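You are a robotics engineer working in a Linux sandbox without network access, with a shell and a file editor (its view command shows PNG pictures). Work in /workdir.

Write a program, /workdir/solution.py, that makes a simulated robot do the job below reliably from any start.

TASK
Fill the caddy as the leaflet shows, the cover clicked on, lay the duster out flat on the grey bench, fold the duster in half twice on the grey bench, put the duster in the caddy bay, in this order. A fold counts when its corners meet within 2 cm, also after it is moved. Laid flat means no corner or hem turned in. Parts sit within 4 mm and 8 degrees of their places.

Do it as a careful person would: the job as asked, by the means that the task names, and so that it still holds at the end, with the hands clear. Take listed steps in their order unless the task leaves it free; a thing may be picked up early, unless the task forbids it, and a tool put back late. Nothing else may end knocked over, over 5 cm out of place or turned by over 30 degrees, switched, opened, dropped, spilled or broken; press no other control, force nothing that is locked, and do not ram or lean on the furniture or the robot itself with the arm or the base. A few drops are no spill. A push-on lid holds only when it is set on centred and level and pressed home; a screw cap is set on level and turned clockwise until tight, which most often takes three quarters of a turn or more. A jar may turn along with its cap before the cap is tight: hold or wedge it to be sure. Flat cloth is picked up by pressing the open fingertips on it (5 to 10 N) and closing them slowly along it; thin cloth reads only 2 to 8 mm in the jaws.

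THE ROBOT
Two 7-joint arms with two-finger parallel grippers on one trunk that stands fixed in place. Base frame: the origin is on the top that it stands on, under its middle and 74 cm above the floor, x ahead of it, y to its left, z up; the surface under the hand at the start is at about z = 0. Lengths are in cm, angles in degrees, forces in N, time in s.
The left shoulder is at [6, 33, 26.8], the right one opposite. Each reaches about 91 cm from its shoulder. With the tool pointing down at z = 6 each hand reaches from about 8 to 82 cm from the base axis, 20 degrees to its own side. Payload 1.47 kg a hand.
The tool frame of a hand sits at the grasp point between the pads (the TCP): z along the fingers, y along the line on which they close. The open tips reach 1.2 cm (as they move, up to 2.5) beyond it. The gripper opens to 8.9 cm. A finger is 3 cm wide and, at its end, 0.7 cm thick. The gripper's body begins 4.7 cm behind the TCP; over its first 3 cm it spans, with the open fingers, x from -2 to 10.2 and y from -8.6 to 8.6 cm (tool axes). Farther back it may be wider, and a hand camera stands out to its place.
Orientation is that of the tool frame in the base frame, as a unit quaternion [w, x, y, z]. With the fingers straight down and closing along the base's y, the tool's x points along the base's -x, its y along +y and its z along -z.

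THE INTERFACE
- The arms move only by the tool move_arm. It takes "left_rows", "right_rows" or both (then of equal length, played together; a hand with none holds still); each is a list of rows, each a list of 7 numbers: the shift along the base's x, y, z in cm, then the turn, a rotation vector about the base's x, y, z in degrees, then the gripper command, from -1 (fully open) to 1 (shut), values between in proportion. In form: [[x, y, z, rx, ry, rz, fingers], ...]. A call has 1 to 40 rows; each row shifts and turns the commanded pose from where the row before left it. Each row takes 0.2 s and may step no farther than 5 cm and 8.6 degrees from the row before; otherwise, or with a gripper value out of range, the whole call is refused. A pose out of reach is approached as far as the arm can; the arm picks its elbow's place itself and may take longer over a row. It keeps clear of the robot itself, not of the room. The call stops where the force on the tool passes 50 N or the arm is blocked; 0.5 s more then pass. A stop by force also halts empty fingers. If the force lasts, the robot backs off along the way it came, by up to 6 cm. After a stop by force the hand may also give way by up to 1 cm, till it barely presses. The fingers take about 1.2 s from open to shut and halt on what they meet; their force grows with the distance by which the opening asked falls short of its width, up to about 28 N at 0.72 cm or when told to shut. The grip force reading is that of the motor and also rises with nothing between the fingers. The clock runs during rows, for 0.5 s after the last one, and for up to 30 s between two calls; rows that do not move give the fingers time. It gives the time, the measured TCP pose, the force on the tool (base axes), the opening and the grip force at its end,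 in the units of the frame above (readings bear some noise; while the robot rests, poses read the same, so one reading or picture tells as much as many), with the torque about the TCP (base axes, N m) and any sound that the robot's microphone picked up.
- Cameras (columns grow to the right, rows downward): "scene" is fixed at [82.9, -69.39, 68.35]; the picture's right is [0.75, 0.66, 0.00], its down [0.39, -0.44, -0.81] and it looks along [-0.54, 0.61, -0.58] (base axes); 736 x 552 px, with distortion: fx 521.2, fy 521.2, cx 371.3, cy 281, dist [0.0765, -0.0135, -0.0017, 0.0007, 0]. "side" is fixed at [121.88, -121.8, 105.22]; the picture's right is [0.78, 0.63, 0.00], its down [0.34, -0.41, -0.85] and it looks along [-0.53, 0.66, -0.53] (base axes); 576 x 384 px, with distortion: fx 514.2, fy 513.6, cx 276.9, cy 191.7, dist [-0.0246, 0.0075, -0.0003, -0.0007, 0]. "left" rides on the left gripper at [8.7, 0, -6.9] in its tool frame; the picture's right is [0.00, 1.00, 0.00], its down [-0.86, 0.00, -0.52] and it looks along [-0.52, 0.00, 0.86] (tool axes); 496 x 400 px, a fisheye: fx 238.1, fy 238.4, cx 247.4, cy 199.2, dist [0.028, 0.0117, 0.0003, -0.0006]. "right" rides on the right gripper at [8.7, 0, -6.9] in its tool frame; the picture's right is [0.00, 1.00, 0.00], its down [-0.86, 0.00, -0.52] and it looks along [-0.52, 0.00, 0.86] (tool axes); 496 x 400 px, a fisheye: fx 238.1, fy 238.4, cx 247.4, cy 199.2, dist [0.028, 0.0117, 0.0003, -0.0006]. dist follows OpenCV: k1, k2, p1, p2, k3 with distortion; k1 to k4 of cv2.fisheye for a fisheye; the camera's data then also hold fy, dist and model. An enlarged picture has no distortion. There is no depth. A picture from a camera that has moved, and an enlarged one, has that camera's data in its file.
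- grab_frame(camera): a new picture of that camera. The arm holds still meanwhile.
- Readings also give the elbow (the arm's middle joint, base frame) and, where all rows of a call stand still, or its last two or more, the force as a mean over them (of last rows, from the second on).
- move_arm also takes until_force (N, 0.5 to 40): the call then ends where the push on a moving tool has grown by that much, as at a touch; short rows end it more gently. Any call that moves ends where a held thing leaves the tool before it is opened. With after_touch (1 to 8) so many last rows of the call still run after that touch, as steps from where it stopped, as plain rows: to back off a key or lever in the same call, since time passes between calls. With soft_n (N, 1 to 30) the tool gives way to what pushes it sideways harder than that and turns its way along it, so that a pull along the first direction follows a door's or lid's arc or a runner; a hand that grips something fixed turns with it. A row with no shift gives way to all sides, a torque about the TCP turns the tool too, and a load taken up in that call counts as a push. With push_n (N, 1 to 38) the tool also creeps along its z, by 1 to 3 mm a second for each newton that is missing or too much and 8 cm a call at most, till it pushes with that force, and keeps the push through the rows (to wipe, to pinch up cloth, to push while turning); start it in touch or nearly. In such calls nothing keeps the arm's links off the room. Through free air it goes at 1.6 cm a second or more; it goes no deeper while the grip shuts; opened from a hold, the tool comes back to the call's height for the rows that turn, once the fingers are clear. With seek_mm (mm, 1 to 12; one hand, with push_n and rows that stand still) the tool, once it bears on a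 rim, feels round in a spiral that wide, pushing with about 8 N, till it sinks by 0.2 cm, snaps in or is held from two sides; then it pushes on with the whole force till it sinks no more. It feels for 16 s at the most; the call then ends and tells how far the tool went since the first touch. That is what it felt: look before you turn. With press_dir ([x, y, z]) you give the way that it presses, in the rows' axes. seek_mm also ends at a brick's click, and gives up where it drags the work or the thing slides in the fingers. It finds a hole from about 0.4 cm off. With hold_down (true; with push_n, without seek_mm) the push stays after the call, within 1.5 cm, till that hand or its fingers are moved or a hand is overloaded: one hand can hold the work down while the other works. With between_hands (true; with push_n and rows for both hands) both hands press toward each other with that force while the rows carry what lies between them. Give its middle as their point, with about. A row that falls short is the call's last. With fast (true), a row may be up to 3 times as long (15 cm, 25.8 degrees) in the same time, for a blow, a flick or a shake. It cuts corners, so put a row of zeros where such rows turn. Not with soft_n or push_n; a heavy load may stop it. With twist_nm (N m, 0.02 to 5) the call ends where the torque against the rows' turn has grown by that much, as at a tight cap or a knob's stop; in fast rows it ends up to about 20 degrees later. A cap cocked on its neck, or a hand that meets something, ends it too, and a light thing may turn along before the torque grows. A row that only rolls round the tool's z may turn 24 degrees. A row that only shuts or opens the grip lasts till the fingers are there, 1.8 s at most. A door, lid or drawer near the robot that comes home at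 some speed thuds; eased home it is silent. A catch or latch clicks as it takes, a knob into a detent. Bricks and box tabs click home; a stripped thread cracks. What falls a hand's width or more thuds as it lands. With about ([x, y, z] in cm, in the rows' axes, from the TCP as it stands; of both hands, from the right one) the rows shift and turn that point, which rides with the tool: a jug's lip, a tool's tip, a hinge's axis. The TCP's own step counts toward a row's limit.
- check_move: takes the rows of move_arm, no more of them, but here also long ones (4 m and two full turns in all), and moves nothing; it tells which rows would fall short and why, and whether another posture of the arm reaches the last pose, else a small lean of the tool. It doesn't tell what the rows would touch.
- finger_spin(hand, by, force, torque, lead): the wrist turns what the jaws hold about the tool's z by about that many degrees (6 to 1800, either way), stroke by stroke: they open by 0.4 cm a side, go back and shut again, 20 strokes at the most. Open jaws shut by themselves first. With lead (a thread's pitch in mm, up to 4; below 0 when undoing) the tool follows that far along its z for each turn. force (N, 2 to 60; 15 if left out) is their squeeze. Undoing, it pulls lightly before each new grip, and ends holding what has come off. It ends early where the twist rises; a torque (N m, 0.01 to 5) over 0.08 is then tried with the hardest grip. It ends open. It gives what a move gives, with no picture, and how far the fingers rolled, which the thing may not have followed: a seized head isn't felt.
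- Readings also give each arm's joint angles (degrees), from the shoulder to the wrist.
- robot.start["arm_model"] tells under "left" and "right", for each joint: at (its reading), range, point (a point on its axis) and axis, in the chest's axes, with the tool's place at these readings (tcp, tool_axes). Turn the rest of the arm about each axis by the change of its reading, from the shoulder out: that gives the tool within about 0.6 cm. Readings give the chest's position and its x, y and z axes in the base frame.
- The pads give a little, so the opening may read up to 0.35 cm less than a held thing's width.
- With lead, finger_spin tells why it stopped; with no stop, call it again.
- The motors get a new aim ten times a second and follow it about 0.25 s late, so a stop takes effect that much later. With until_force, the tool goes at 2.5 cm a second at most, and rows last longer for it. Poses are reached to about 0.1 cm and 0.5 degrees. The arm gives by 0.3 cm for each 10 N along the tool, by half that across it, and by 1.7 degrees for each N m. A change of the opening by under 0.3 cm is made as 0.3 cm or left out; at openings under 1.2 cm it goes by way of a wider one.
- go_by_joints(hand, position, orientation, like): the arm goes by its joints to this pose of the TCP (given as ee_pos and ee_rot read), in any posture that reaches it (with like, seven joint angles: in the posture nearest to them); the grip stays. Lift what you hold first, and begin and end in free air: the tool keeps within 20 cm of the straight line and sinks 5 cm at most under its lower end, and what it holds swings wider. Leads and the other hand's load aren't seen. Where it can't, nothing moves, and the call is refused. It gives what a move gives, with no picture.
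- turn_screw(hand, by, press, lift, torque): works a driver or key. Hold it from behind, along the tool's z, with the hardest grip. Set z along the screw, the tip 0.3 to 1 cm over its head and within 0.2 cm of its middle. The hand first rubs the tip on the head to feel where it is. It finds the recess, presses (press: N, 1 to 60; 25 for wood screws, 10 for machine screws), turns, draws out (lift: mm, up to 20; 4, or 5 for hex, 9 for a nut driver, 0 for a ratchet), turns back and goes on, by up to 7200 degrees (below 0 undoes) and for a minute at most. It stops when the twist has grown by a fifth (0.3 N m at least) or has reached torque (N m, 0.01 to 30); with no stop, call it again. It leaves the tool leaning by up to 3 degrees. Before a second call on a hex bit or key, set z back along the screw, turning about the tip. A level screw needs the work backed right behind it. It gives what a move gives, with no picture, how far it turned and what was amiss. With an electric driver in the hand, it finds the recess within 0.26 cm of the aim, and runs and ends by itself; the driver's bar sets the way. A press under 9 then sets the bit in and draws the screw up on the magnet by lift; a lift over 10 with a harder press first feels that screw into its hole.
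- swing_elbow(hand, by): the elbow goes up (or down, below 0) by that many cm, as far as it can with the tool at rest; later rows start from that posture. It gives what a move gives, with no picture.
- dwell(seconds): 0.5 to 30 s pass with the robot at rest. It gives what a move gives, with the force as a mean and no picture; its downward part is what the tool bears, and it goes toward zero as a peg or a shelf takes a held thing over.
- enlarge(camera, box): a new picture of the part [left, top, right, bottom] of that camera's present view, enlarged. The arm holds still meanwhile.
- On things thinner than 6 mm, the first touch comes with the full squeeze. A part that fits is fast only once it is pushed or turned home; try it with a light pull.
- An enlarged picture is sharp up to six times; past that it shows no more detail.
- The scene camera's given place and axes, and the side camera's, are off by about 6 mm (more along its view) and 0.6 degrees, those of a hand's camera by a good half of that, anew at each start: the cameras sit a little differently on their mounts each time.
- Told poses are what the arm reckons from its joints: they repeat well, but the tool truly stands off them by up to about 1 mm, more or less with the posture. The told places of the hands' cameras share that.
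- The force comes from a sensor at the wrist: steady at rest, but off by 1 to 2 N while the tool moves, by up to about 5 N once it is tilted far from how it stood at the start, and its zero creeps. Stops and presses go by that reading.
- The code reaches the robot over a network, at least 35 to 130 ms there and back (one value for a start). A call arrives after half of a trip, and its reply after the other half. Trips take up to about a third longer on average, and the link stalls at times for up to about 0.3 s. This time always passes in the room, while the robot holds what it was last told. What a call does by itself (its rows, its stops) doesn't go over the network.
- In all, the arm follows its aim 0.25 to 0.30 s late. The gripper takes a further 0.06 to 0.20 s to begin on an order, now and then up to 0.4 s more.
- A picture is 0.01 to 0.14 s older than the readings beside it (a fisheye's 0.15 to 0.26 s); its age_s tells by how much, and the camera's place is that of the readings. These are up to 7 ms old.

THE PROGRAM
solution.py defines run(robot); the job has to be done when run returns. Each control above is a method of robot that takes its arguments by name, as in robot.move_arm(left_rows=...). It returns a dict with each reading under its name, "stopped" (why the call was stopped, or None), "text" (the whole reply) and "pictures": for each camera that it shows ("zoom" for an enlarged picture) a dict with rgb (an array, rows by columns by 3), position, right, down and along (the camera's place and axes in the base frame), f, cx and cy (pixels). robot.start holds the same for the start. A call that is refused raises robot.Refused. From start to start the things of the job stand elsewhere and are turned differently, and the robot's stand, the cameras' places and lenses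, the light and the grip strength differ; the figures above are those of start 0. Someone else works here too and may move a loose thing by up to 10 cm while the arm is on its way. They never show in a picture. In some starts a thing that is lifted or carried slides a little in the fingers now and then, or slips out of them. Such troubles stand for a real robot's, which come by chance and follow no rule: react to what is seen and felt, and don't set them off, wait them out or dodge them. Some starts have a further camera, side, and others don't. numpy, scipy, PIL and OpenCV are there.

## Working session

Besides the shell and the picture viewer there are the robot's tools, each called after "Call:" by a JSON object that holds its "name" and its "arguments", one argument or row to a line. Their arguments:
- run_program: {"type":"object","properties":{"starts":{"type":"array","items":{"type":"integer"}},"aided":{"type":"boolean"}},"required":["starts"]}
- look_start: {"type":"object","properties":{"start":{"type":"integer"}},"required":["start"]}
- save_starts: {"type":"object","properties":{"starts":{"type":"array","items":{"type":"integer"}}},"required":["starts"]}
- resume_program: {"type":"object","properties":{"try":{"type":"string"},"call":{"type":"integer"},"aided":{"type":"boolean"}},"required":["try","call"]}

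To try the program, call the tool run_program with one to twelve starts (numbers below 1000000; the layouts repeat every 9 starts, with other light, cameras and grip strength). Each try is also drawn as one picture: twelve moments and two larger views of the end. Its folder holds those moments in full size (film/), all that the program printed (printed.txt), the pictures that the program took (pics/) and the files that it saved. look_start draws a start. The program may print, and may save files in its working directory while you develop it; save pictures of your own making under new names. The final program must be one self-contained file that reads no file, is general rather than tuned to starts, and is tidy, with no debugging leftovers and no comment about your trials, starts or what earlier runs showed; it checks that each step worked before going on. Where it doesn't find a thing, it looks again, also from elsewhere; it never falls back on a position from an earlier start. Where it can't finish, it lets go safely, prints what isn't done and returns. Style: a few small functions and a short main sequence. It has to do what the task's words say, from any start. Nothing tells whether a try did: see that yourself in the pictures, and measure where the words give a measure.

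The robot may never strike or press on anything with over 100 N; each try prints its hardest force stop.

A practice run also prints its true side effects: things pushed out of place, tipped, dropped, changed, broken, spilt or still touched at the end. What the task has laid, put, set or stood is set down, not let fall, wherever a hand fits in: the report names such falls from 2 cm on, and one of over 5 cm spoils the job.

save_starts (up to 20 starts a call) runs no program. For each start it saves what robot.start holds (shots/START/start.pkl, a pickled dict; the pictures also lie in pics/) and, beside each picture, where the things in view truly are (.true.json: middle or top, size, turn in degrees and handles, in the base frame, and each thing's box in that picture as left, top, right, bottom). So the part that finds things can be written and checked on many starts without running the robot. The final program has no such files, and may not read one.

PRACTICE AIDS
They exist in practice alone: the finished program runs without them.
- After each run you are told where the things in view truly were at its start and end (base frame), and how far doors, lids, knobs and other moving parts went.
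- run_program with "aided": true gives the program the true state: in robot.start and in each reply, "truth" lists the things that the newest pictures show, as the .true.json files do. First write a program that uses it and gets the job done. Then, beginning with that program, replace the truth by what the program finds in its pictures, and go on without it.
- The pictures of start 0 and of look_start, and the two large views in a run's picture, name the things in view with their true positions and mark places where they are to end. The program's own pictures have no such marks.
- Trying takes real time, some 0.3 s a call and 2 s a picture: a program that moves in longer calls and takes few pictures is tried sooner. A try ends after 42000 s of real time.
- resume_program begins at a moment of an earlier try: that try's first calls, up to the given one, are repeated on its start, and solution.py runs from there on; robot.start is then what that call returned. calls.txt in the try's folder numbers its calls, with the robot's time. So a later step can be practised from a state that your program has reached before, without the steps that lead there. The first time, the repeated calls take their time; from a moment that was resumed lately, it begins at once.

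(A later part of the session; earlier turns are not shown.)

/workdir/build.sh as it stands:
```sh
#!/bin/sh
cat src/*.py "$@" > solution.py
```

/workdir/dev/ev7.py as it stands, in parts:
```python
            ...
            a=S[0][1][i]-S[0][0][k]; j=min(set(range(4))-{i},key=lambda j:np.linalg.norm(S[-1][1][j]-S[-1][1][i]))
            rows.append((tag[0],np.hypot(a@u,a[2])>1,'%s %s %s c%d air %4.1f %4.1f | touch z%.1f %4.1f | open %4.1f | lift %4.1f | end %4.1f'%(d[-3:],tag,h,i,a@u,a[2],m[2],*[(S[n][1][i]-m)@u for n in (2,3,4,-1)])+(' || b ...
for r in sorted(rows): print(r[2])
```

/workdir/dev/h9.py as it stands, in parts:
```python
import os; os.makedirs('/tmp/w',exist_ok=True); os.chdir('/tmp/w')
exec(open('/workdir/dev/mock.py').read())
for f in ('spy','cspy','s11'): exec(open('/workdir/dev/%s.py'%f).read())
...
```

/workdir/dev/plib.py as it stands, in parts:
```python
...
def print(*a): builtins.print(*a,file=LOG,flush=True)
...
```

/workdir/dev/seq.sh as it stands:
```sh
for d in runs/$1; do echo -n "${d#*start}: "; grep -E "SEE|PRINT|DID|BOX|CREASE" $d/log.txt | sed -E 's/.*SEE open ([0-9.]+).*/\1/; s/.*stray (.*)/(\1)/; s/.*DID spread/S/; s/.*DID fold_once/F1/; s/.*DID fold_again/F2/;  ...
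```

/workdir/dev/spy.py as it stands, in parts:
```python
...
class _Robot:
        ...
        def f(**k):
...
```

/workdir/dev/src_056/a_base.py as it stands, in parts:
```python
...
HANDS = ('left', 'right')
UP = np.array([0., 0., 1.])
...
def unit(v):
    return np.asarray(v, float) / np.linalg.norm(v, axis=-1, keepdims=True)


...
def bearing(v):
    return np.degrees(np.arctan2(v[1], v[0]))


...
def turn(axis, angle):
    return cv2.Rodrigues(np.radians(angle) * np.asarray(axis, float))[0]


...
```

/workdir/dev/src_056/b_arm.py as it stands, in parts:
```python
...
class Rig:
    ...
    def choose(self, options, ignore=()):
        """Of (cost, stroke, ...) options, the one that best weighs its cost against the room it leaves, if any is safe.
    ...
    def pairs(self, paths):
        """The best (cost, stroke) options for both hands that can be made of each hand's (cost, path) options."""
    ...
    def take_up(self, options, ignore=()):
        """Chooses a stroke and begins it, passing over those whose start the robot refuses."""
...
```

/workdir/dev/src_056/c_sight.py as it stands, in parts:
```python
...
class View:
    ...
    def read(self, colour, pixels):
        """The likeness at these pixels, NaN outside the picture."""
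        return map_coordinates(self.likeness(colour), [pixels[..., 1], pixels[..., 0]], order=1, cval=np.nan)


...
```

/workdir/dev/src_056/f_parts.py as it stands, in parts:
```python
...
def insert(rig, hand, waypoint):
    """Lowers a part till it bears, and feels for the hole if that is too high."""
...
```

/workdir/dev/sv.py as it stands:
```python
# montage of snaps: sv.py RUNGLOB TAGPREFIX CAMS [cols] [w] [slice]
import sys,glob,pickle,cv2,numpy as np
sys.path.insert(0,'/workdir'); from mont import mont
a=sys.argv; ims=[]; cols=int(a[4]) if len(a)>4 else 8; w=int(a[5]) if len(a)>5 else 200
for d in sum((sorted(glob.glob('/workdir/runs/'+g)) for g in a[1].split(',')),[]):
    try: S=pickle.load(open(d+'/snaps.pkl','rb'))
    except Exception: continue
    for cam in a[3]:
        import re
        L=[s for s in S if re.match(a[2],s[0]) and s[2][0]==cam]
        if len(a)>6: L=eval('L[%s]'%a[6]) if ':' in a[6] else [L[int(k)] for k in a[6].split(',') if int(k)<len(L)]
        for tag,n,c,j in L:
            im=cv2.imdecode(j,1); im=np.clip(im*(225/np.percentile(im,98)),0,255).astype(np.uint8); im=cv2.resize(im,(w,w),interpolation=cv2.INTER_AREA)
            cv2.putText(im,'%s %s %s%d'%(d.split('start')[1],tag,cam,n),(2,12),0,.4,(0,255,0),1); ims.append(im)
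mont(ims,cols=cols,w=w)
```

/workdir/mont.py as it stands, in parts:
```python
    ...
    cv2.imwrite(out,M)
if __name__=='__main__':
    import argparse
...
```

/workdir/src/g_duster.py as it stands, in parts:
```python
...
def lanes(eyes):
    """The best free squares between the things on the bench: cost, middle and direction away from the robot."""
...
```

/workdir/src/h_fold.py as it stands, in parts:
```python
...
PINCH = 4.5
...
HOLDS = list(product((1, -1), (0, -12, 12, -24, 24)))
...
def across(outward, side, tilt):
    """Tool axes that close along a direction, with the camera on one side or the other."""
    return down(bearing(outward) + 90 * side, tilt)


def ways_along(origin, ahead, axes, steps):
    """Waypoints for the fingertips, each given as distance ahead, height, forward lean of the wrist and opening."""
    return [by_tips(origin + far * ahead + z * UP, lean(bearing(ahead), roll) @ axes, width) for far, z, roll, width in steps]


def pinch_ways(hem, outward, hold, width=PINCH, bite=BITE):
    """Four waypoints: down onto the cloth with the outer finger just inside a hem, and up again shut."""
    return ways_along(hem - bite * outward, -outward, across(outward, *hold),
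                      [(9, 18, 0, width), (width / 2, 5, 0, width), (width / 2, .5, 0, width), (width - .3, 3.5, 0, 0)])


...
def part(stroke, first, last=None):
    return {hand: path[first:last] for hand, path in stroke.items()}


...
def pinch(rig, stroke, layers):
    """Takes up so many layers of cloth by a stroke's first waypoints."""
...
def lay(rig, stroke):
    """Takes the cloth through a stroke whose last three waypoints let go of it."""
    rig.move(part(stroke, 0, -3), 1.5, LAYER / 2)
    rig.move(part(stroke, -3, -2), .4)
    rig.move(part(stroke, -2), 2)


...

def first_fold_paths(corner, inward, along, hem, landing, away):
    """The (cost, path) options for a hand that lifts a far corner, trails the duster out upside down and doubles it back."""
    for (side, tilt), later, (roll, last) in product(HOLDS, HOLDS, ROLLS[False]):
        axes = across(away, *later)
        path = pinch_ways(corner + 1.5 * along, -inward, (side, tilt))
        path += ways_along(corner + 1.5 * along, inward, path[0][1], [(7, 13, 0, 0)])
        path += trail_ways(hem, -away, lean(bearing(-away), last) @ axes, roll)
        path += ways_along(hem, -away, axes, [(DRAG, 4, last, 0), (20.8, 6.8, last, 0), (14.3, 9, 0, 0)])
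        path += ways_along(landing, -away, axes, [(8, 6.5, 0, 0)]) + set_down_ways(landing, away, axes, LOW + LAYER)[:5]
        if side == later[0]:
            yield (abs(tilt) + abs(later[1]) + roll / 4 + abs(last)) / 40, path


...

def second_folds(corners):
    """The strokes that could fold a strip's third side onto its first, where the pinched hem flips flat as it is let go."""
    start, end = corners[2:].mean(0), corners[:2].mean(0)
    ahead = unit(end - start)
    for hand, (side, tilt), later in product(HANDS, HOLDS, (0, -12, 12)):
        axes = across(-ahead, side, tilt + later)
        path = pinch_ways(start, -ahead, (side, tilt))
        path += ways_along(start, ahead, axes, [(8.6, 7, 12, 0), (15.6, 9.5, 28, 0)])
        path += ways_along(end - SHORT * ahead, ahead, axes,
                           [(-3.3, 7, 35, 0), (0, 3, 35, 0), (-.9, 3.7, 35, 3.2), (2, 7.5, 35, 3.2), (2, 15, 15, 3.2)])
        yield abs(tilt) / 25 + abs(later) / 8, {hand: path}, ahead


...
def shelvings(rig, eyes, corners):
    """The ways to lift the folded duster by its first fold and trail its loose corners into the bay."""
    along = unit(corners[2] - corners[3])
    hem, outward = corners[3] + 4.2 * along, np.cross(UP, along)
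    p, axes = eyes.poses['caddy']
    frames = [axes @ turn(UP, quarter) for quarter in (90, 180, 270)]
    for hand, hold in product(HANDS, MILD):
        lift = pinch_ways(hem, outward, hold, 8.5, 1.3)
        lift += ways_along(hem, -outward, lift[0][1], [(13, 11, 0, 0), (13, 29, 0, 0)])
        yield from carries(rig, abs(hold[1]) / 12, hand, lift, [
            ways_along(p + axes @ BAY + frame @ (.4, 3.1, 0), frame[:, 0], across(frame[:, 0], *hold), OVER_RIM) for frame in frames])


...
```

```bash
cd /workdir && cat > dev/sim.py <<'E'
# own planar chain model of the cloth (cm), for trying out strokes
import mujoco,numpy as np,cv2,time
np.set_printoptions(precision=2,suppress=True,linewidth=200)
D=29.6/18; M=.002
def resample(line,n=18):
    line=np.array(line,float); f=np.concatenate([np.linspace(a,b,200) for a,b in zip(line,line[1:])]); P=[f[0]]; i=0
    while len(P)<=n:
        while np.linalg.norm(f[i]-P[-1])<D: i+=1
        P.append(P[-1]+(f[i]-P[-1])/np.linalg.norm(f[i]-P[-1])*D)
    return np.array(P)
class Sim:
    def __init__(s,chains,c=1.7,mu_c=1.,mu_t=.5,mu_f=1.5,walls=(),r=.22):
        s.k=c**3*1e-6*(M*9.81/(D/100))/(D/100); s.n=len(chains); s.walls=walls; s.r=r; B=''
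        for j,P in enumerate(chains):
            B+=''.join(f'<body name="b{j}_{i}" pos="{D/100*(i>0)} 0 0">'+('<joint type="slide" axis="1 0 0" damping=".01"/><joint type="slide" axis="0 0 1"/>' if i==0 else '')+f'<joint axis="0 -1 0" damping="{s.k*.03*(i>0)}" armature="2e-7"/><geom type="capsule" fromto="0 0 0 {D/100} 0 0" size="{r/100}" mass="{M}" friction="{mu_c}"/><site name="s{j}_{i}"/>' for i in range(18))+f'<site pos="{D/100} 0 0"/>'+'</body>'*18
        F=''.join(f'<body gravcomp="1"><joint name="f{k}" type="slide" axis="{g} 0 0" damping="8"/><geom type="box" size=".0035 .015 .005" pos="{g*.0035} 0 .005" class="f"/><geom type="box" size=".0065 .015 .025" pos="{g*.0065} 0 .035" class="f"/></body>' for k,g in enumerate((1,-1)))
        W=''.join(f'<geom type="box" size="{(b-a)/200} .1 {h/200}" pos="{(a+b)/200} 0 {h/200}" friction="{mu_t}" priority="1"/>' for a,b,h in walls)
        xml=f'''<mujoco><option timestep=".001" integrator="implicitfast" cone="elliptic" impratio="5"/><default><geom solref=".003 1" solimp=".97 .995 .001"/><default class="f"><geom friction="{mu_f}" priority="1" contype="2" conaffinity="1" mass=".02"/></default></default>
        <worldbody><geom type="plane" size="2 2 .1" friction="{mu_t}" priority="2"/>{W}{B}
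        <body gravcomp="1"><joint name="x" type="slide" axis="1 0 0" damping="30"/><joint name="z" type="slide" axis="0 0 1" damping="20"/><joint name="a" axis="0 1 0" damping=".3"/><inertial pos="0 0 0" mass=".1" diaginertia=".001 .001 .001"/>{F}</body></worldbody>
        <equality><joint joint1="f0" joint2="f1" solref=".003 1" solimp=".99 .999 .001"/></equality>
        <actuator><position joint="x" kp="3000"/><position joint="z" kp="2000" forcerange="-1.5 20"/><position joint="a" kp="20"/><position joint="f0" kp="1500" forcerange="-4 4"/><position joint="f1" kp="1500" forcerange="-4 4"/></actuator></mujoco>'''
        s.m=mujoco.MjModel.from_xml_string(xml); s.d=mujoco.MjData(s.m)
        for j,P in enumerate(chains):
            a=np.unwrap(np.arctan2(*np.diff(P,axis=0).T[::-1])); s.d.qpos[20*j:20*j+20]=np.r_[P[0]/100,a[0],np.diff(a)]
        s.H=np.concatenate([np.arange(3,20)+20*j for j in range(s.n)]); s.film=[]; s.put(0,40,0,4); s.wait(1)
    def u(s,w): return np.array([w[0]/100,w[1]/100,np.radians(w[2]),w[3]/200,w[3]/200])
    def put(s,*w): s.w=np.array(w,float); s.d.qpos[-5:]=s.d.ctrl[:]=s.u(w)
    def here(s): q=s.d.qpos[-5:]; return np.array([q[0]*100,q[1]*100,np.degrees(q[2]),q[3]*200])
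    def go(s,*w,t=None,v=8):
        w=np.array(w,float); t=t or max(np.hypot(*(w-s.w)[:2])/v,abs(w[2]-s.w[2])/40,abs(w[3]-s.w[3])/4,.05); n=int(t/.002)
        for a in np.linspace(s.u(s.w),s.u(w),n):
            s.d.ctrl[:]=a; s.d.qfrc_applied[s.H]=-s.k*np.sin(s.d.qpos[s.H]); mujoco.mj_step(s.m,s.d,2)
        s.w=w; return s
    def wait(s,t): return s.go(*s.w,t=t)
    def P(s): return s.d.site_xpos[:,[0,2]].reshape(s.n,19,2)*100
    def snap(s,txt='',W=24,H=13,z=11):
        P=s.P(); x0=(P[...,0].min()+P[...,0].max())/2-W/2; z0=max(-.5,P[...,1].max()+1-H); im=np.full((H*z,W*z,3),255,np.uint8)
        px=lambda p:(np.c_[(np.array(p)[:,0]-x0)*z,(H-(np.array(p)[:,1]-z0))*z]*16).astype(np.int32)
        for a,b,h in [(-99,99,0),*s.walls]: cv2.fillPoly(im,[px([(a,-1),(b,-1),(b,h),(a,h)])],(170,170,170),16,4)
        for g in range(s.m.ngeom-4,s.m.ngeom):
            cv2.fillPoly(im,[px((s.d.geom_xpos[g]+np.array([(1,0,1),(1,0,-1),(-1,0,-1),(-1,0,1)])*s.m.geom_size[g]@s.d.geom_xmat[g].reshape(3,3).T)[:,[0,2]]*100)],(60,60,60),16,4)
        for p,col in zip(P,[(0,0,220),(220,100,0)]): cv2.polylines(im,[px(p)],False,col,2,16,4)
        cv2.putText(im,txt,(2,11),0,.36,(0,120,0),1); im[:,-1]=0; s.film.append(im); return s
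def sheet(rows):
    n=max(map(len,rows)); cv2.imwrite('/tmp/m.png',np.vstack([np.hstack(r+[r[0]*0]*(n-len(r))) for r in rows]))
E
cat > /tmp/t1.py <<'E'
import sys; sys.path.insert(0,'/workdir/dev')
from sim import *
rows=[]
for c,mc,mt in [(1.3,1,.5),(1.7,1,.5),(2.1,1,.5),(1.7,1,1),(1.7,1,.3)]:
    t=time.time(); S=Sim([resample([(-14.8,.22),(20,.22)])],c=c,mu_c=mc,mu_t=mt)
    S.put(0,2,0,4.5); S.go(0,-.5,0,4.5).go(2,-.5,0,0).snap('%s %s %s'%(c,mc,mt)).go(2,16,0,0).wait(.5); sep=S.P()[0,0]-S.P()[0,-1]; S.snap(str(sep))
    S.go(13,11.5,15,0).snap().go(22,3.5,26,0).go(25,1,30,0).snap().go(25,1.7,30,3).go(28,7,30,3).wait(.5)
    P=S.P()[0]; S.snap('%s top %.1f'%(P[0]-P[-1],P[:,1].max())); rows.append(S.film); print(time.time()-t)
sheet(rows)
E
python3 /tmp/t1.py
```

```text
0.525468111038208
0.642310619354248
0.5334920883178711
0.6544427871704102
0.4992802143096924
```

View /tmp/m.png

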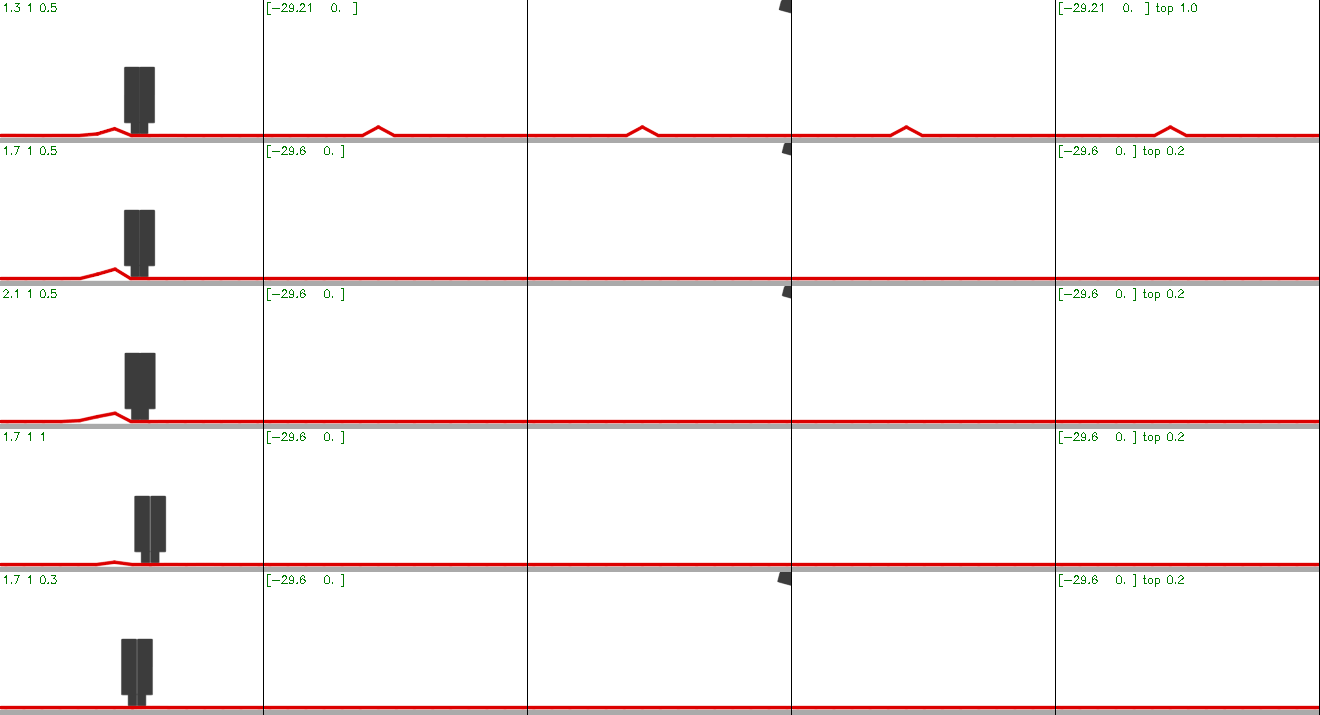

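```bash
cd /workdir && sed -i 's/resample(\[(-14.8,.22),(20,.22)\])/resample([(-14.7,.22),(-1.55,.22),(0,.8),(1.55,.22),(20,.22)])/; s/\.go(2,-.5,0,0)/.go(0,-.5,0,0)/' /tmp/t1.py && python3 /tmp/t1.py
```

```text
0.6680083274841309
0.7609286308288574
0.5417752265930176
0.6284141540527344
0.5375502109527588
```

View /tmp/m.png

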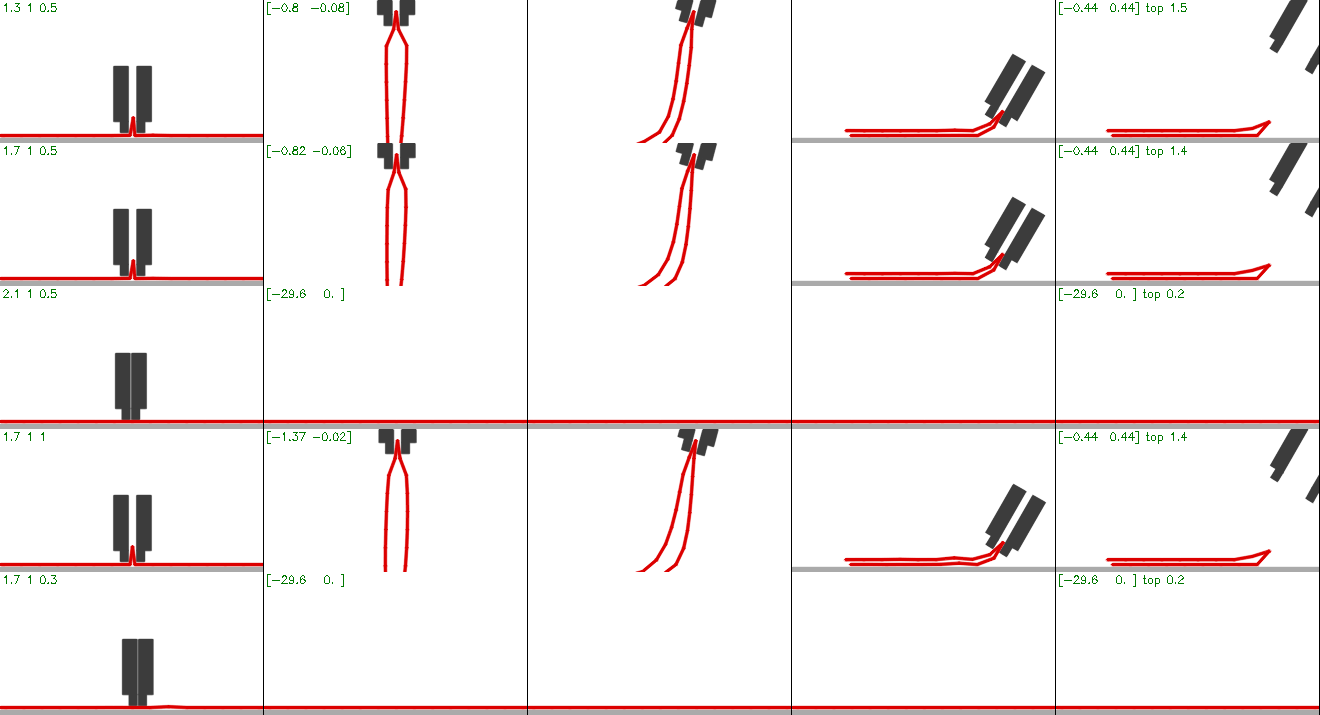

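```bash
cd /workdir && cat > /tmp/t2.py <<'E'
import sys; sys.path.insert(0,'/workdir/dev')
from sim import *
def fold(z):
    P=[(-D*(8-i)-1.45,z) for i in range(9)]+[(0,z+.75),(-1.45,z+1.5),(-2.95,z+.85),(-4.55,z+.46)]
    while len(P)<19: P.append((P[-1][0]-D,z+.46))
    return np.array(P)
def stack(**k):
    S=Sim([fold(.22),fold(2.3)],walls=[(20,20.6,2),(39.4,40,2)],**k); return S,S.P()[...,0].max()+.2
def off(S): P=S.P(); c=P[:,[0,-1],0].ravel(); return str((c[1:]-c[0]).round(1))+' L%.1f'%np.ptp(P[...,0])
def B(S,e,mouth,shift,w=8.5,bite=1.3):
    x=e-bite-w/2; S.put(x,6,0,w); S.go(x,0,0,w).snap(off(S)).go(x,0,0,0).snap().go(x,16,0,0).go(30+mouth-13,16,0,0).wait(.3).snap()
    for a,z in [(-12.5,11),(-7,7),(-3,4.8),(.6,2.8),(0,2)]: S.go(30+mouth+a,z,0,0)
    x=30+mouth; S.go(x,0,0,0).snap(off(S)); w0=S.here()[3]+.8; S.go(x,0,0,w0).wait(.5).go(x+shift*(8.7-w0)/2,0,0,8.7).snap(); S.go(S.w[0],9,0,8.7).wait(.5).snap(off(S))
def scoop(S,e,inner=3,w=4.5,roll=20,last=30):
    a=np.radians(roll); x=e-inner+w/2*np.cos(a); S.put(x,7,roll,w); S.go(x,0,roll,w).snap(off(S)).go(e-inner+.8,0,roll,0).snap().go(x,16,roll,0).go(20,16,roll,0).wait(.3).snap()
    S.go(27,9,last,0).go(34,4.5,last,0).snap().go(36,2.2,last,0).snap(off(S)).go(36,2.8,last,4).go(39,8,last,4).wait(.5).snap(off(S))
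if __name__=='__main__':
  rows=[]
  for k in [dict(c=1.7,mu_c=1,mu_t=.5,r=.18),dict(c=2.2,mu_c=1,mu_t=.5,r=.18)]:
    for f in [lambda S,e:B(S,e,-1,1),lambda S,e:B(S,e,4,-1),scoop,lambda S,e:scoop(S,e,4.5,6,15)]:
        S,e=stack(**k); f(S,e); rows.append(S.film)
  sheet(rows)
E
time python3 /tmp/t2.py
```

```text
real	0m25.516s
user	0m25.481s
sys	0m0.051s
```

View /tmp/m.png

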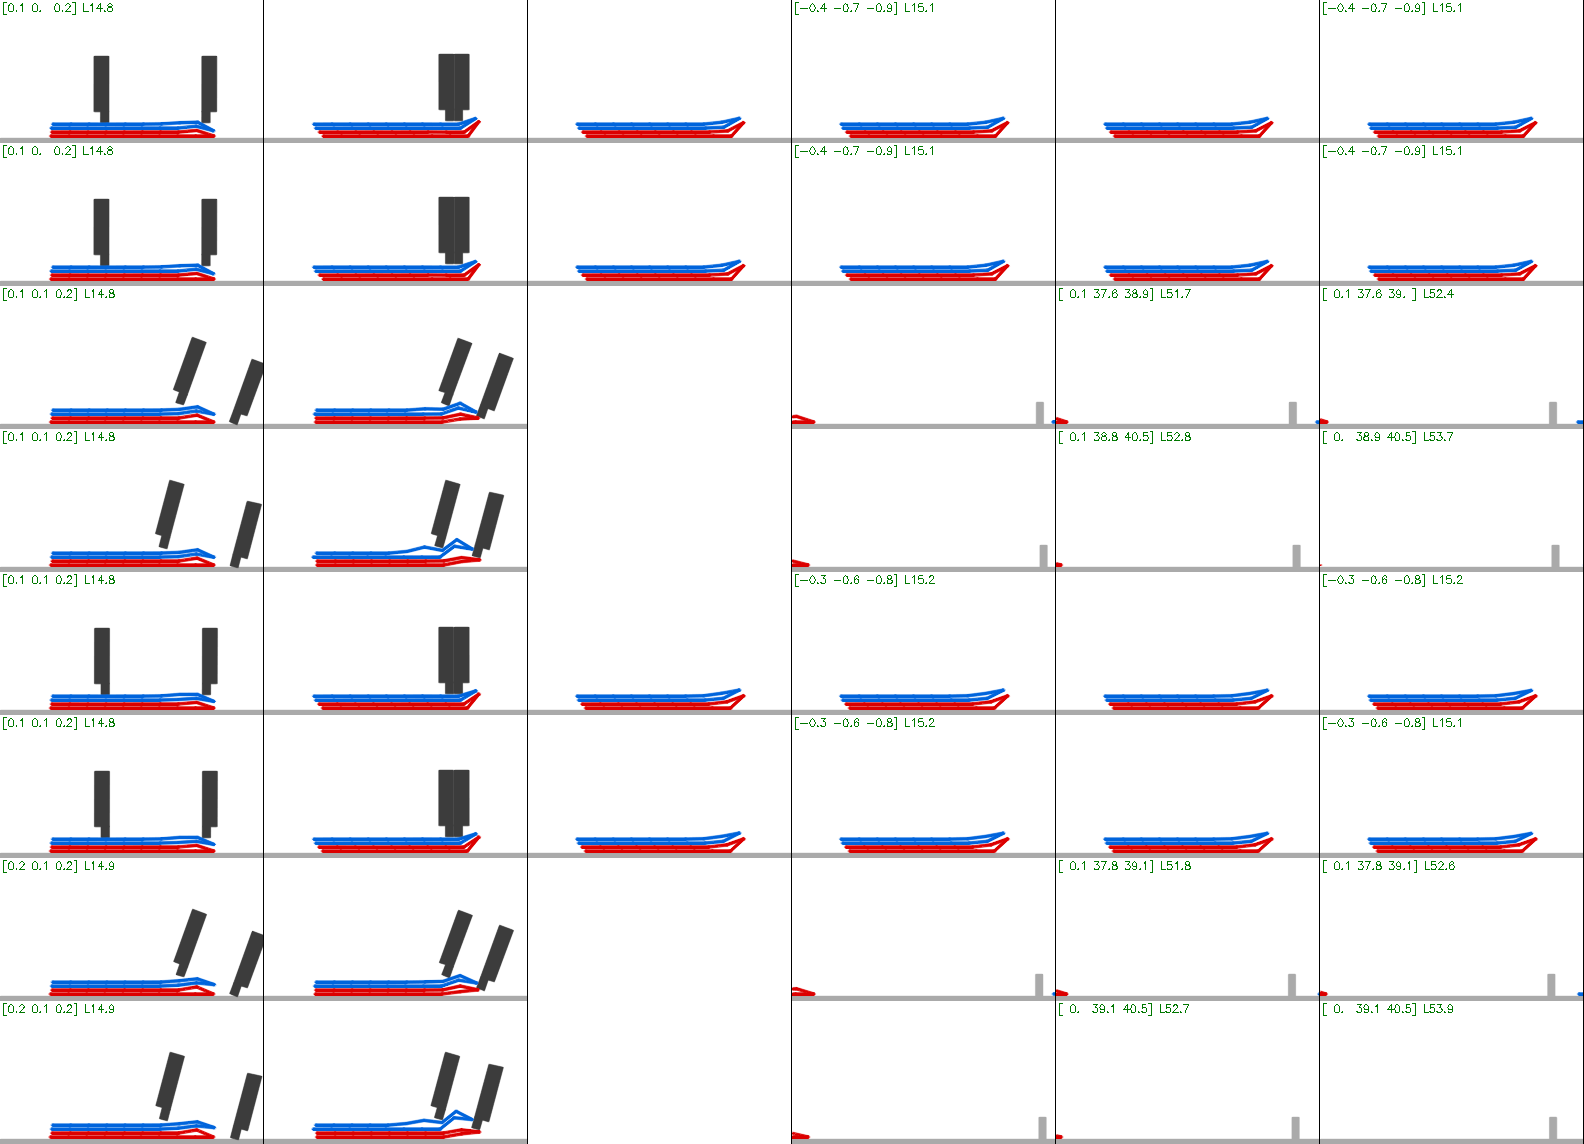

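```bash
cd /workdir; python3 dev/sv.py 058_start131,058_start132,058_start133,058_start135,058_start137 c0 lrs 8 200 -4: ; grep -A14 -m1 "SNAP c0" runs/058_start135/log.txt | cut -c1-200; cat dev/s10.py | tail -22
```

```text
[777 #407] SNAP c0 [41.  36.   5.4] [[46.2,32.6,1.6],[46.6,32.4,0.9],[44.4,32.7,0.9],[45.6,33.9,2.7]]
[779 #410] SNAP c0 [36.4 36.   3.7] [[42.4,32.7,2.2],[43.1,32.5,1.7],[41.1,32.7,0.9],[41.5,33.9,2.7]]
[780 #413] SNAP c0 [37.1 36.   2.8] [[43.3,32.7,2.2],[44.0,32.5,1.8],[42.0,32.7,0.9],[41.8,33.9,3.4]]
[780 #414]   move_arm {'until_force': 3} l [37.29 36.07  5.03] F[-0.6 -0.3  2.8] w1.87 stopped in row 3 (left hand): the force on the tool changed 
[781 #416] SNAP c0 [37.3 36.1  2.6] [[43.6,32.9,2.2],[44.4,32.7,1.8],[42.4,32.9,0.9],[41.9,34.1,3.5]]
[781 #417]   move_arm {'push_n': 7, 'press_dir': [0, 0, -1]} l [34.33 36.05  3.28] F[ 0.4 -0.3  5.6] w8.64 
[788 #419] SNAP c0 [34.4 36.1  0.9] [[44.2,32.8,2.3],[45.2,32.8,1.7],[43.2,32.9,0.9],[42.5,34.0,3.4]]
[790 #420] DID carry
[803 #428] SEE open 0.23 top 5.1 [[44.0,32.5,2.1],[45.0,32.5,1.6],[43.0,32.6,0.9],[42.7,33.7,2.9]] d [1.  1.  1.1 1.8 2.  2.6]
[803 #428] BOX [[44.3,32.9],[43.6,46.8],[30.6,44.8],[31.3,32.5]] stray 0.7
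[803 #428] CREASE 0.026
[803 #428] chose 0.12 ['left'] room [0.44]
[803 #428] chose 1.12 ['left'] room [1.28]
[803 #428] chose 0.53 ['left'] room [2.03]
[803 #428] chose 1.47 ['left'] room [1.93]
    p, axes = eyes.poses['caddy']; steps=[(comb[0][0],29,0,0)]+[(*c,0,0) for c in comb]+[(0, .8, 0, 0), (way, 1.5, 0, 8.7), (way, 15, 0, 8.7)]
    frames = [axes @ turn(UP, quarter) for quarter in (90, 180, 270)]
    for hand, hold in product(HANDS, MILD):
        lift = pinch_ways(hem, outward, hold, 8.5, bite)
        lift += ways_along(hem, -outward, lift[0][1], [(13, 11, 0, 0), (13, 29, 0, 0)])
        yield from carries(rig, abs(hold[1]) / 12, hand, lift, [
            ways_along(p + axes @ BAY + frame @ (at, 3.1, 0), frame[:, 0], across(frame[:, 0], *hold), steps) for frame in frames])
_pressed=lay_pressed
def lay_pressed(rig,stroke,*a):
    _S['tag']=None if a else _S['next']; _S['carries']+=str(_S['next'])[0]=='c'
    try: _pressed(rig,stroke,*a)
    finally: _S['tag']=None
_hauls=hauls
def hauls(*a): _S['next']=None; return _hauls(*a)
_tend=tend_duster
def tend_duster(rig,eyes,folds):
    _S['n']=_S.get('n',0)+1
    if _S['n']>11: return True
    if not _S['carries']: return _tend(rig,eyes,folds)
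    outline,views=see_duster(eyes); corners,stray=box_of(outline,folds[0]); creasing(views,corners)
    if _S['carries']>2 or rig.whim>1: return True
    folds[0]=carry(rig,eyes,shelvings(rig,eyes,corners),4)@folds[0]
```

View /tmp/m.png

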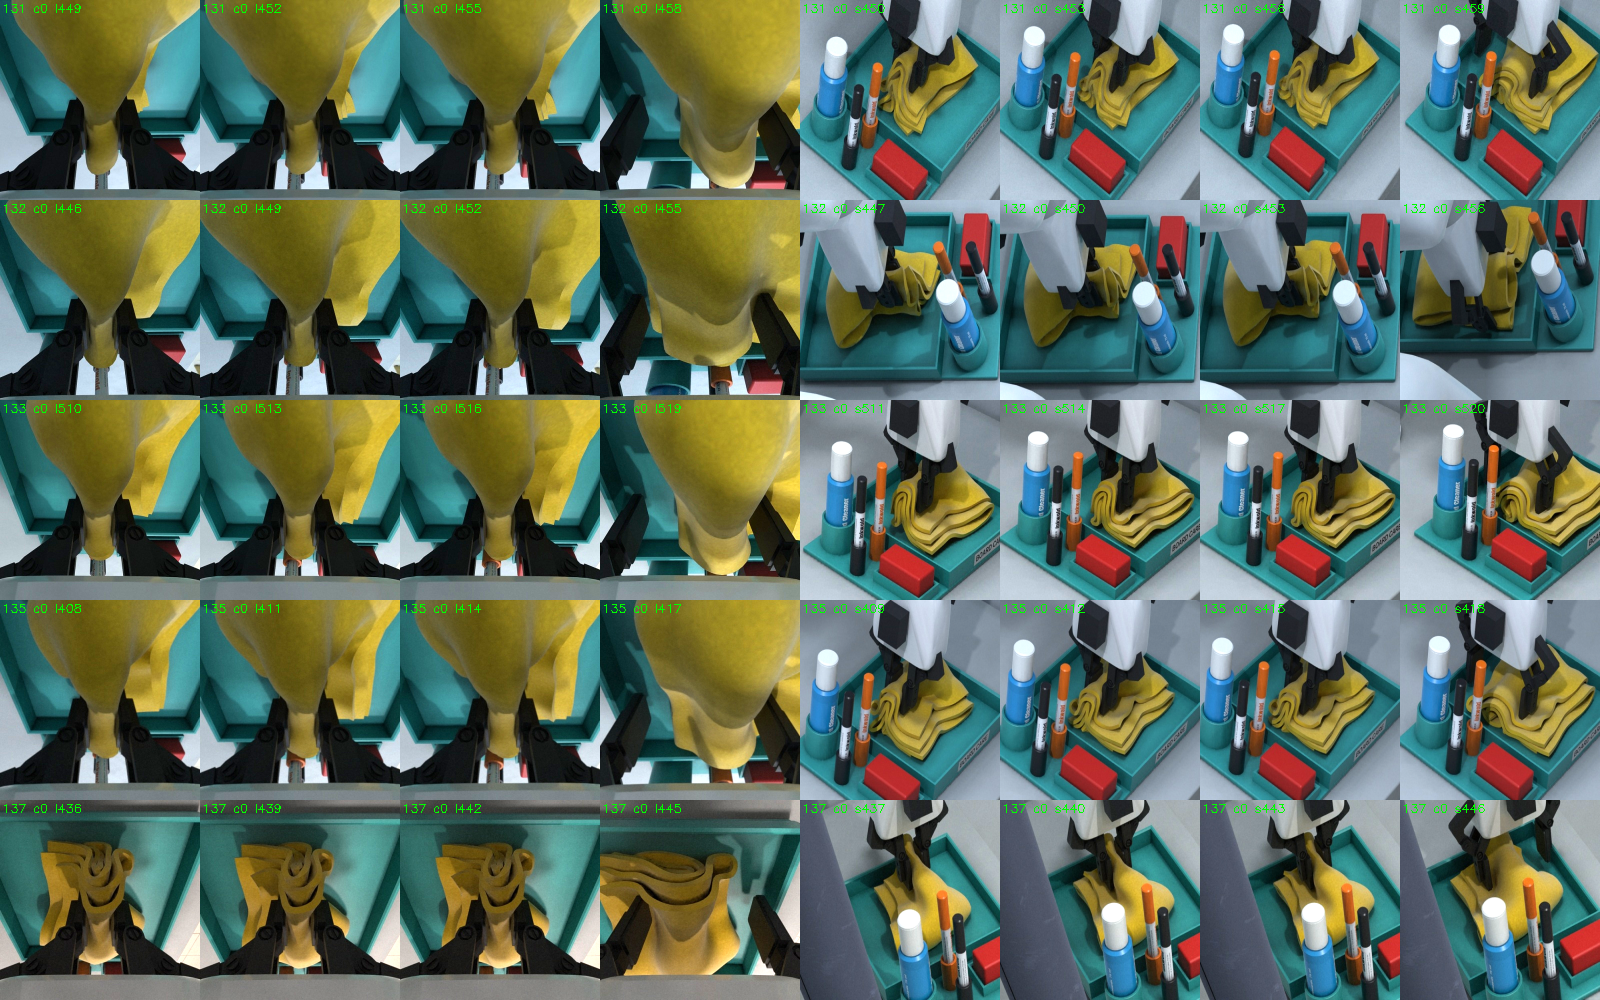

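```bash
cd /workdir && cp -r src dev/src_058 && python3 - <<'E'
import re
s=open('src/h_fold.py').read()
a=s.index('def first_fold_paths'); b=s.index('def second_folds')
s=s[:a]+'''def first_fold_paths(hem, onward, spine, ahead):
    """The (cost, path) options for a hand that lifts the duster by the middle of a hem and trails both halves out."""
    for (side, tilt), later in product(HOLDS, (0, -12, 12)):
        path = pinch_ways(hem, onward, (side, tilt), bite=-PINCH / 2)
        path += ways_along(hem, onward, path[0][1], [(-2, 16, 0, 0)])
        path += ways_along(spine, ahead, across(ahead, side, tilt + later), HALVE)
        yield abs(tilt) / 25 + abs(later) / 12, path


def first_folds(rig, squares, corners):
    """The strokes that could fold the flat duster."""
    options, hems = [], (corners + np.roll(corners, -1, 0)) / 2
    hems += 1.5 * unit(corners.mean(0) - hems)
    for (cost, place, away), sign in product(squares, (1, -1)):
        ahead, left = sign * away, np.cross(UP, away)
        if len(options) < 160:
            ends = np.roll(hems, -np.argmax(hems @ left), 0)[::2]
            onward, half = sign * np.cross(unit(ends[0] - ends[1]), UP), np.linalg.norm(ends[0] - ends[1]) / 2 - .3
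            strip = place + [(12, 15, 0), (-3, 15, 0), (-3, -15, 0), (12, -15, 0)] @ turn(UP, bearing(ahead)).T
            cost += 3 * (rig.choose(second_folds(strip)) is None)
            paths = {hand: list(first_fold_paths(end, onward, place + 12 * ahead + side * half * left, ahead))
                     for hand, end, side in zip(HANDS, ends, (1, -1))}
            options += [(cost + extra, stroke, -ahead) for extra, stroke in rig.pairs(paths)]
    return options


def fold_once(rig, eyes, corners):
    """Folds the flat duster. Gives the way that the hems come to face."""
    _, stroke, way = rig.take_up(first_folds(rig, lanes(eyes), corners))
    pinch(rig, stroke, 1)
    lay(rig, part(stroke, 3))
    return way


'''+s[b:]
s=re.sub(r"DRAG = .*\nLANDING = .*\n","",s)
s=re.sub(r"OVER_RIM = \[.*\n.*\n","""HALVE = [(-24, 16, 0, 0), (-12, 11.5, 15, 0), (-3, 3.5, 26, 0), (0, 1.3, 30, 0), (-.5, 2, 30, 3), (3, 7, 30, 3), (3, 16, 10, 3)]
OVER_RIM = [(-14, 29, 0, 0), (-14, 11, 0, 0), (-8, 7, 0, 0), (-3.5, 5, 0, 0), (6, 4.4, 0, 0), (5.4, 2, 0, 0), (5.4, .8, 0, 0),
            (2, 1.5, 0, 8.7), (2, 15, 0, 8.7)]
""",s)
s=s.replace("frame @ (.4, 3.1, 0)","3.1 * frame[:, 1]")
open('src/h_fold.py','w').write(s)
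E
./build.sh; cat dev/c3.py; cat dev/dry9.py; sh dev/seq.sh '057_*' ; sh dev/seq.sh '058_*'
```

```text
__name__='x'
exec(open('/workdir/dev/pl.py').read())
def why(rig,stroke,ignore=()):
    # per-constraint least margin and the waypoint where it binds
    out={}
    def put(k,v,i):
        v=float(np.min(v))
        if k not in out or v<out[k][0]: out[k]=(v,i)
    q={h:rig.posture(h,p[0]) for h,p in stroke.items()}
    balls={h:rig.arms[h].balls(rig.posture(h,rig.rest[h]),OPEN) for h in HANDS if h not in stroke}
    for k in range(len(next(iter(stroke.values())))):
        legs={h:tuple((w[0][None],w[1][None],w[2]) for w in (p[max(k-1,0)],p[k])) for h,p in stroke.items()}
        count=max(steps_needed(*l,5,20) for l in legs.values())
        for share in np.arange(1,count+1)/count:
            for h,leg in legs.items():
                a=rig.arms[h]; p,A,w=between(*leg,share); q[h],miss=a.reach(q[h],p,A); balls[h]=c,r=a.balls(q[h],w); Q=q[h]
                tcp,_,pts,_=a.forward(Q); o,e=(tcp-a.shoulder)[:,:2],(pts[:,3]-a.shoulder)[:,:2]
                sl=np.minimum(Q-a.range[:,0],a.range[:,1]-Q)[0]
                put(h[0]+'j%d'%(sl.argmin()+1),(sl.min()-5)/4,k); put(h[0]+'str',(Q[:,3]-38)/8,k); put(h[0]+'wr',(abs(Q[:,5])-8)/4,k)
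                put(h[0]+'beh',(13.5-np.max([e@heading(np.copysign(y,a.shoulder[1]))[:2] for y in (130,155,180)]))/2,k); put(h[0]+'elz',(pts[:,3,2]-30)/2,k)
                put(h[0]+'miss',np.where(miss>.3,-miss,9),k); put(h[0]+'own',gap((c[:,:15],r[:15]),(c[:,-6:],r[-6:])),k)
                for n,g in {**rig.posts,'mast':MAST}.items():
                    if n not in ignore and g: put(h[0]+n[:4],post_gap(balls[h],g)-.3,k)
                put(h[0]+'low',2*((c[...,2]-r)[:,4:-3].min(1)-1),k)
            put('arms',gap(balls['left'],balls['right']),k)
    return ' '.join('%s %.1f@%d'%(k,*v) for k,v in sorted(out.items(),key=lambda x:x[1])[:3])
def best(rig,opts,ignore=()):
    opts=list(opts); R=np.zeros(len(opts))
    if not opts: return None,'NONE'
    for kind in {str(list(o[1])) for o in opts}:
        I=[i for i,o in enumerate(opts) if str(list(o[1]))==kind]; R[I]=rig.margins([opts[i][1] for i in I],ignore)
    k=np.argmax(np.where(R>0,np.minimum(R,AMPLE)-[o[0] for o in opts]+50,R)); o=opts[k]
    return o,'%s c%.1f r%.1f'%(''.join(h[0] for h in o[1]),o[0],R[k])+(' (%s)'%why(rig,o[1],ignore) if -2.5<R[k]<1 else '')
def filled(s):
    rig,eyes,T=setup(s)
    for m in PARTS: eyes.note(m,seat(eyes,m))
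    return rig,eyes,T
def square(c,n,a,b):
    e=np.cross(UP,n); return np.array([c+n*a/2-e*b/2,c+n*a/2+e*b/2,c-n*a/2+e*b/2,c-n*a/2-e*b/2])
import os; os.makedirs('/tmp/w',exist_ok=True); os.chdir('/tmp/w')
exec(open('/workdir/dev/mock.py').read())
for f in ('spy','cspy','s11'): exec(open('/workdir/dev/%s.py'%f).read())
print=builtins.print
_RIG.clear(); rig,eyes,T=filled(0); eyes.trailed=np.zeros(3)
st=rig.robot.start
class M(Mock):
    def grab_frame(s,camera): return dict(s.now,pictures=st['pictures'],text='')
    def enlarge(s,camera,box): print('box',camera,box) if min(box)<0 else 0; return dict(s.now,pictures={'zoom':st['pictures'][camera]},text='')
rig.robot=_Robot(M(st)); poses=eyes.poses; eyes=Eyes(rig); eyes.poses=poses
L=lanes(eyes); c,p,a=L[0]
print(fold_once(rig,eyes,square(p,a,29.6,29.6)))
rig.robot._r.hold=.9; print(fold_again(rig,square(p+7*a,a,15,30)))
rig.robot._r.hold=2
C=square(p+7*a-7.4*np.cross(UP,a),a,14.8,14.8)
for k in range(3): carry(rig,eyes,shelvings(rig,eyes,C),4)
open_out(rig,eyes,evenly(C),C[0],True)
C=square(p,a,29.6,29.6); open_out(rig,eyes,evenly(C),C[0],False)
print(len(_SN),[s[0] for s in _SN if s[2]=='scene'])
117: [the cover has ] [it slipped out] [the eraser is ] [the eraser is ] [it slipped out] [the eraser is ] [no safe way to] [no safe way to] 0.29 (11.2) S 0.77 (10.0) S 0.99 (0.7) S 1.00 (0.4) F1 0.49 (0.7) F2 0.26 (0.8) c.023 C 0.22 (2.2) c.019 C 0.22 (2.1) c.013 C 0.22 (1.7) c.019 
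118: 0.29 (12.0) S 0.77 (2.0) S 1.00 (0.4) F1 0.50 (0.8) F2 0.27 (0.7) c.013 C 0.26 (0.5) c.018 C 0.26 (0.6) c.023 C 0.20 (1.5) c.040 
119: [it slipped out] [no safe way to] [no safe way to] [no safe way to] [no safe way to] [no safe way to] [no safe way to] [no safe way to] [placing the bo] 
120: 0.29 (11.3) S 0.66 (4.9) S 0.89 (1.9) S 1.00 (0.5) F1 0.52 (0.6) F2 0.27 (0.6) c.015 C 0.21 (1.1) c.037 C 0.19 (1.7) c.033 [the pinch miss] 0.31 (2.4) c.051 C 0.26 (4.3) c.089 
121: 0.29 (11.2) S 0.74 (6.9) S 0.85 (1.9) S 1.00 (0.6) F1 0.51 (0.7) F2 0.27 (0.5) c.017 C 0.21 (2.3) c.018 C 0.21 (2.6) c.019 C 0.22 (2.3) c.017 
122: 0.29 (12.6) S 0.77 (3.7) S 0.96 (1.6) S 1.00 (0.4) F1 0.50 (0.8) F2 0.28 (0.6) c.016 C 0.22 (2.0) c.020 C 0.21 (2.1) c.021 C 0.20 (1.8) c.021 
123: 0.29 (12.0) S 0.80 (2.1) S 0.92 (1.5) S 1.00 (0.3) F1 0.50 (0.6) F2 0.27 (0.6) c.020 C 0.22 (1.0) c.014 C 0.21 (2.1) c.018 C 0.18 (3.7) c.020 
124: 0.29 (12.2) S 0.76 (6.0) S 0.86 (3.1) S 0.94 (2.1) S 1.00 (0.4) F1 0.51 (1.0) F2 0.27 (0.9) c.024 C 0.23 (1.4) c.016 C 0.22 (1.0) c.021 C 0.21 (0.7) c.026 
125: 0.29 (12.5) S 0.49 (8.2) S 0.89 (1.9) [the pinch miss] 0.90 (1.4) S 1.00 (0.5) F1 0.51 (0.7) F2 0.26 (0.9) c.257 [a hem was turn] 0.26 (0.7) c.012 C 0.22 (1.1) c.017 C 0.19 (1.9) c.021 C 0.18 (2.0) c.020 
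126: 0.29 (11.9) S 0.76 (5.2) S 0.99 (0.8) F1 0.47 (1.2) C 0.37 (7.1) S 0.64 (8.3) S 1.00 (0.5) F1 0.47 (1.3) F2 0.25 (1.5) c.199 [a hem was turn] 0.25 (3.2) c.018 C 0.30 (3.3) S 
127: 0.29 (12.4) S 0.73 (3.6) S 1.00 (0.4) F1 0.50 (0.4) F2 0.28 (0.5) c.015 C 0.27 (0.3) c.031 C 0.27 (0.5) c.030 C 0.24 (1.2) c.020 
128: [the cover has ] 0.29 (11.9) S 0.64 (4.5) S 0.59 (5.1) S 0.53 (inf) S 0.54 (8.4) S 0.57 (2.4) S 0.76 (2.7) S 1.00 (0.3) F1 0.50 (0.8) F2 0.25 (0.6) c.019 C 0.23 (0.9) c.061 C 
129: [the eraser is ] 0.29 (12.1) S 0.54 (inf) S 0.44 (9.3) C 0.52 (4.6) S 0.64 (6.5) S 0.84 (1.0) S 1.00 (0.5) F1 0.49 (2.0) C 0.31 (4.0) S 0.60 (3.3) S 0.37 (6.0) S 
130: 0.29 (11.7) S 0.77 (3.7) S 0.84 (5.9) S 1.00 (0.6) F1 0.51 (1.2) F2 0.29 (1.0) c.014 C 0.28 (0.7) c.016 C 0.24 (1.1) c.043 
131: 0.29 (11.9) S 0.72 (2.3) S 0.93 (3.0) S 1.00 (0.4) F1 0.47 (0.3) F2 0.25 (0.5) c.019 C 0.20 (1.6) c.033 C 0.19 (2.9) c.039 
132: 0.29 (11.9) S 0.76 (2.5) S 0.92 (7.8) S 1.00 (0.6) F1 0.49 (0.7) F2 0.29 (1.2) c.020 C 0.27 (0.9) c.018 C 0.27 (1.6) c.023 
133: 0.29 (12.3) S 0.77 (4.5) S 0.93 (2.8) S 1.00 (0.6) S 1.00 (0.4) F1 0.49 (1.2) F2 0.25 (0.6) c.015 C 0.23 (0.8) c.015 C 0.24 (0.9) c.028 
134: [it slipped out] 0.29 (13.1) S 0.91 (5.8) S 1.00 (0.5) F1 0.49 (0.5) F2 0.27 (1.2) c.032 C 0.22 (1.4) c.015 C 0.23 (1.2) c.020 
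135: 0.29 (11.7) S 0.77 (3.7) S 1.00 (0.4) F1 0.51 (1.2) F2 0.27 (0.7) c.015 C 0.23 (0.7) c.026 C 0.22 (0.6) c.050 
136: 0.29 (12.1) S 0.78 (2.1) S 1.00 (0.6) F1 0.48 (0.5) F2 0.26 (0.9) c.015 C 0.21 (1.3) c.022 C 0.20 (1.8) c.029 
137: 0.29 (11.6) S 0.70 (4.7) S 0.99 (3.6) S 1.00 (0.3) F1 0.49 (0.8) F2 0.26 (0.6) c.018 C 0.21 (2.2) c.061 C 0.20 (2.0) c.025 
138: 0.29 (11.0) S 0.84 (1.7) S 1.00 (0.5) F1 0.48 (1.7) C 0.27 (1.9) S 0.55 (4.8) S 0.84 (0.6) S 1.00 (0.5) F1 0.50 (0.6) F2 0.26 (0.7) c.012 C 0.25 (1.0) c.013 C 
139: 0.29 (11.9) S 0.76 (3.5) S 1.00 (0.5) F1 0.49 (0.8) F2 0.27 (2.3) c.019 C 0.32 (5.1) S 0.59 (7.0) S 0.47 (7.7) S 0.95 (4.4) S 1.00 (0.6) F1 0.52 (1.8) F2 
140: 0.29 (11.6) S 0.79 (2.3) S 0.84 (0.6) S 1.00 (0.6) F1 0.49 (0.6) F2 0.28 (0.9) c.236 [a hem was turn] 0.26 (0.9) c.016 C 0.22 (1.3) c.035 C 0.21 (2.3) c.050 
```

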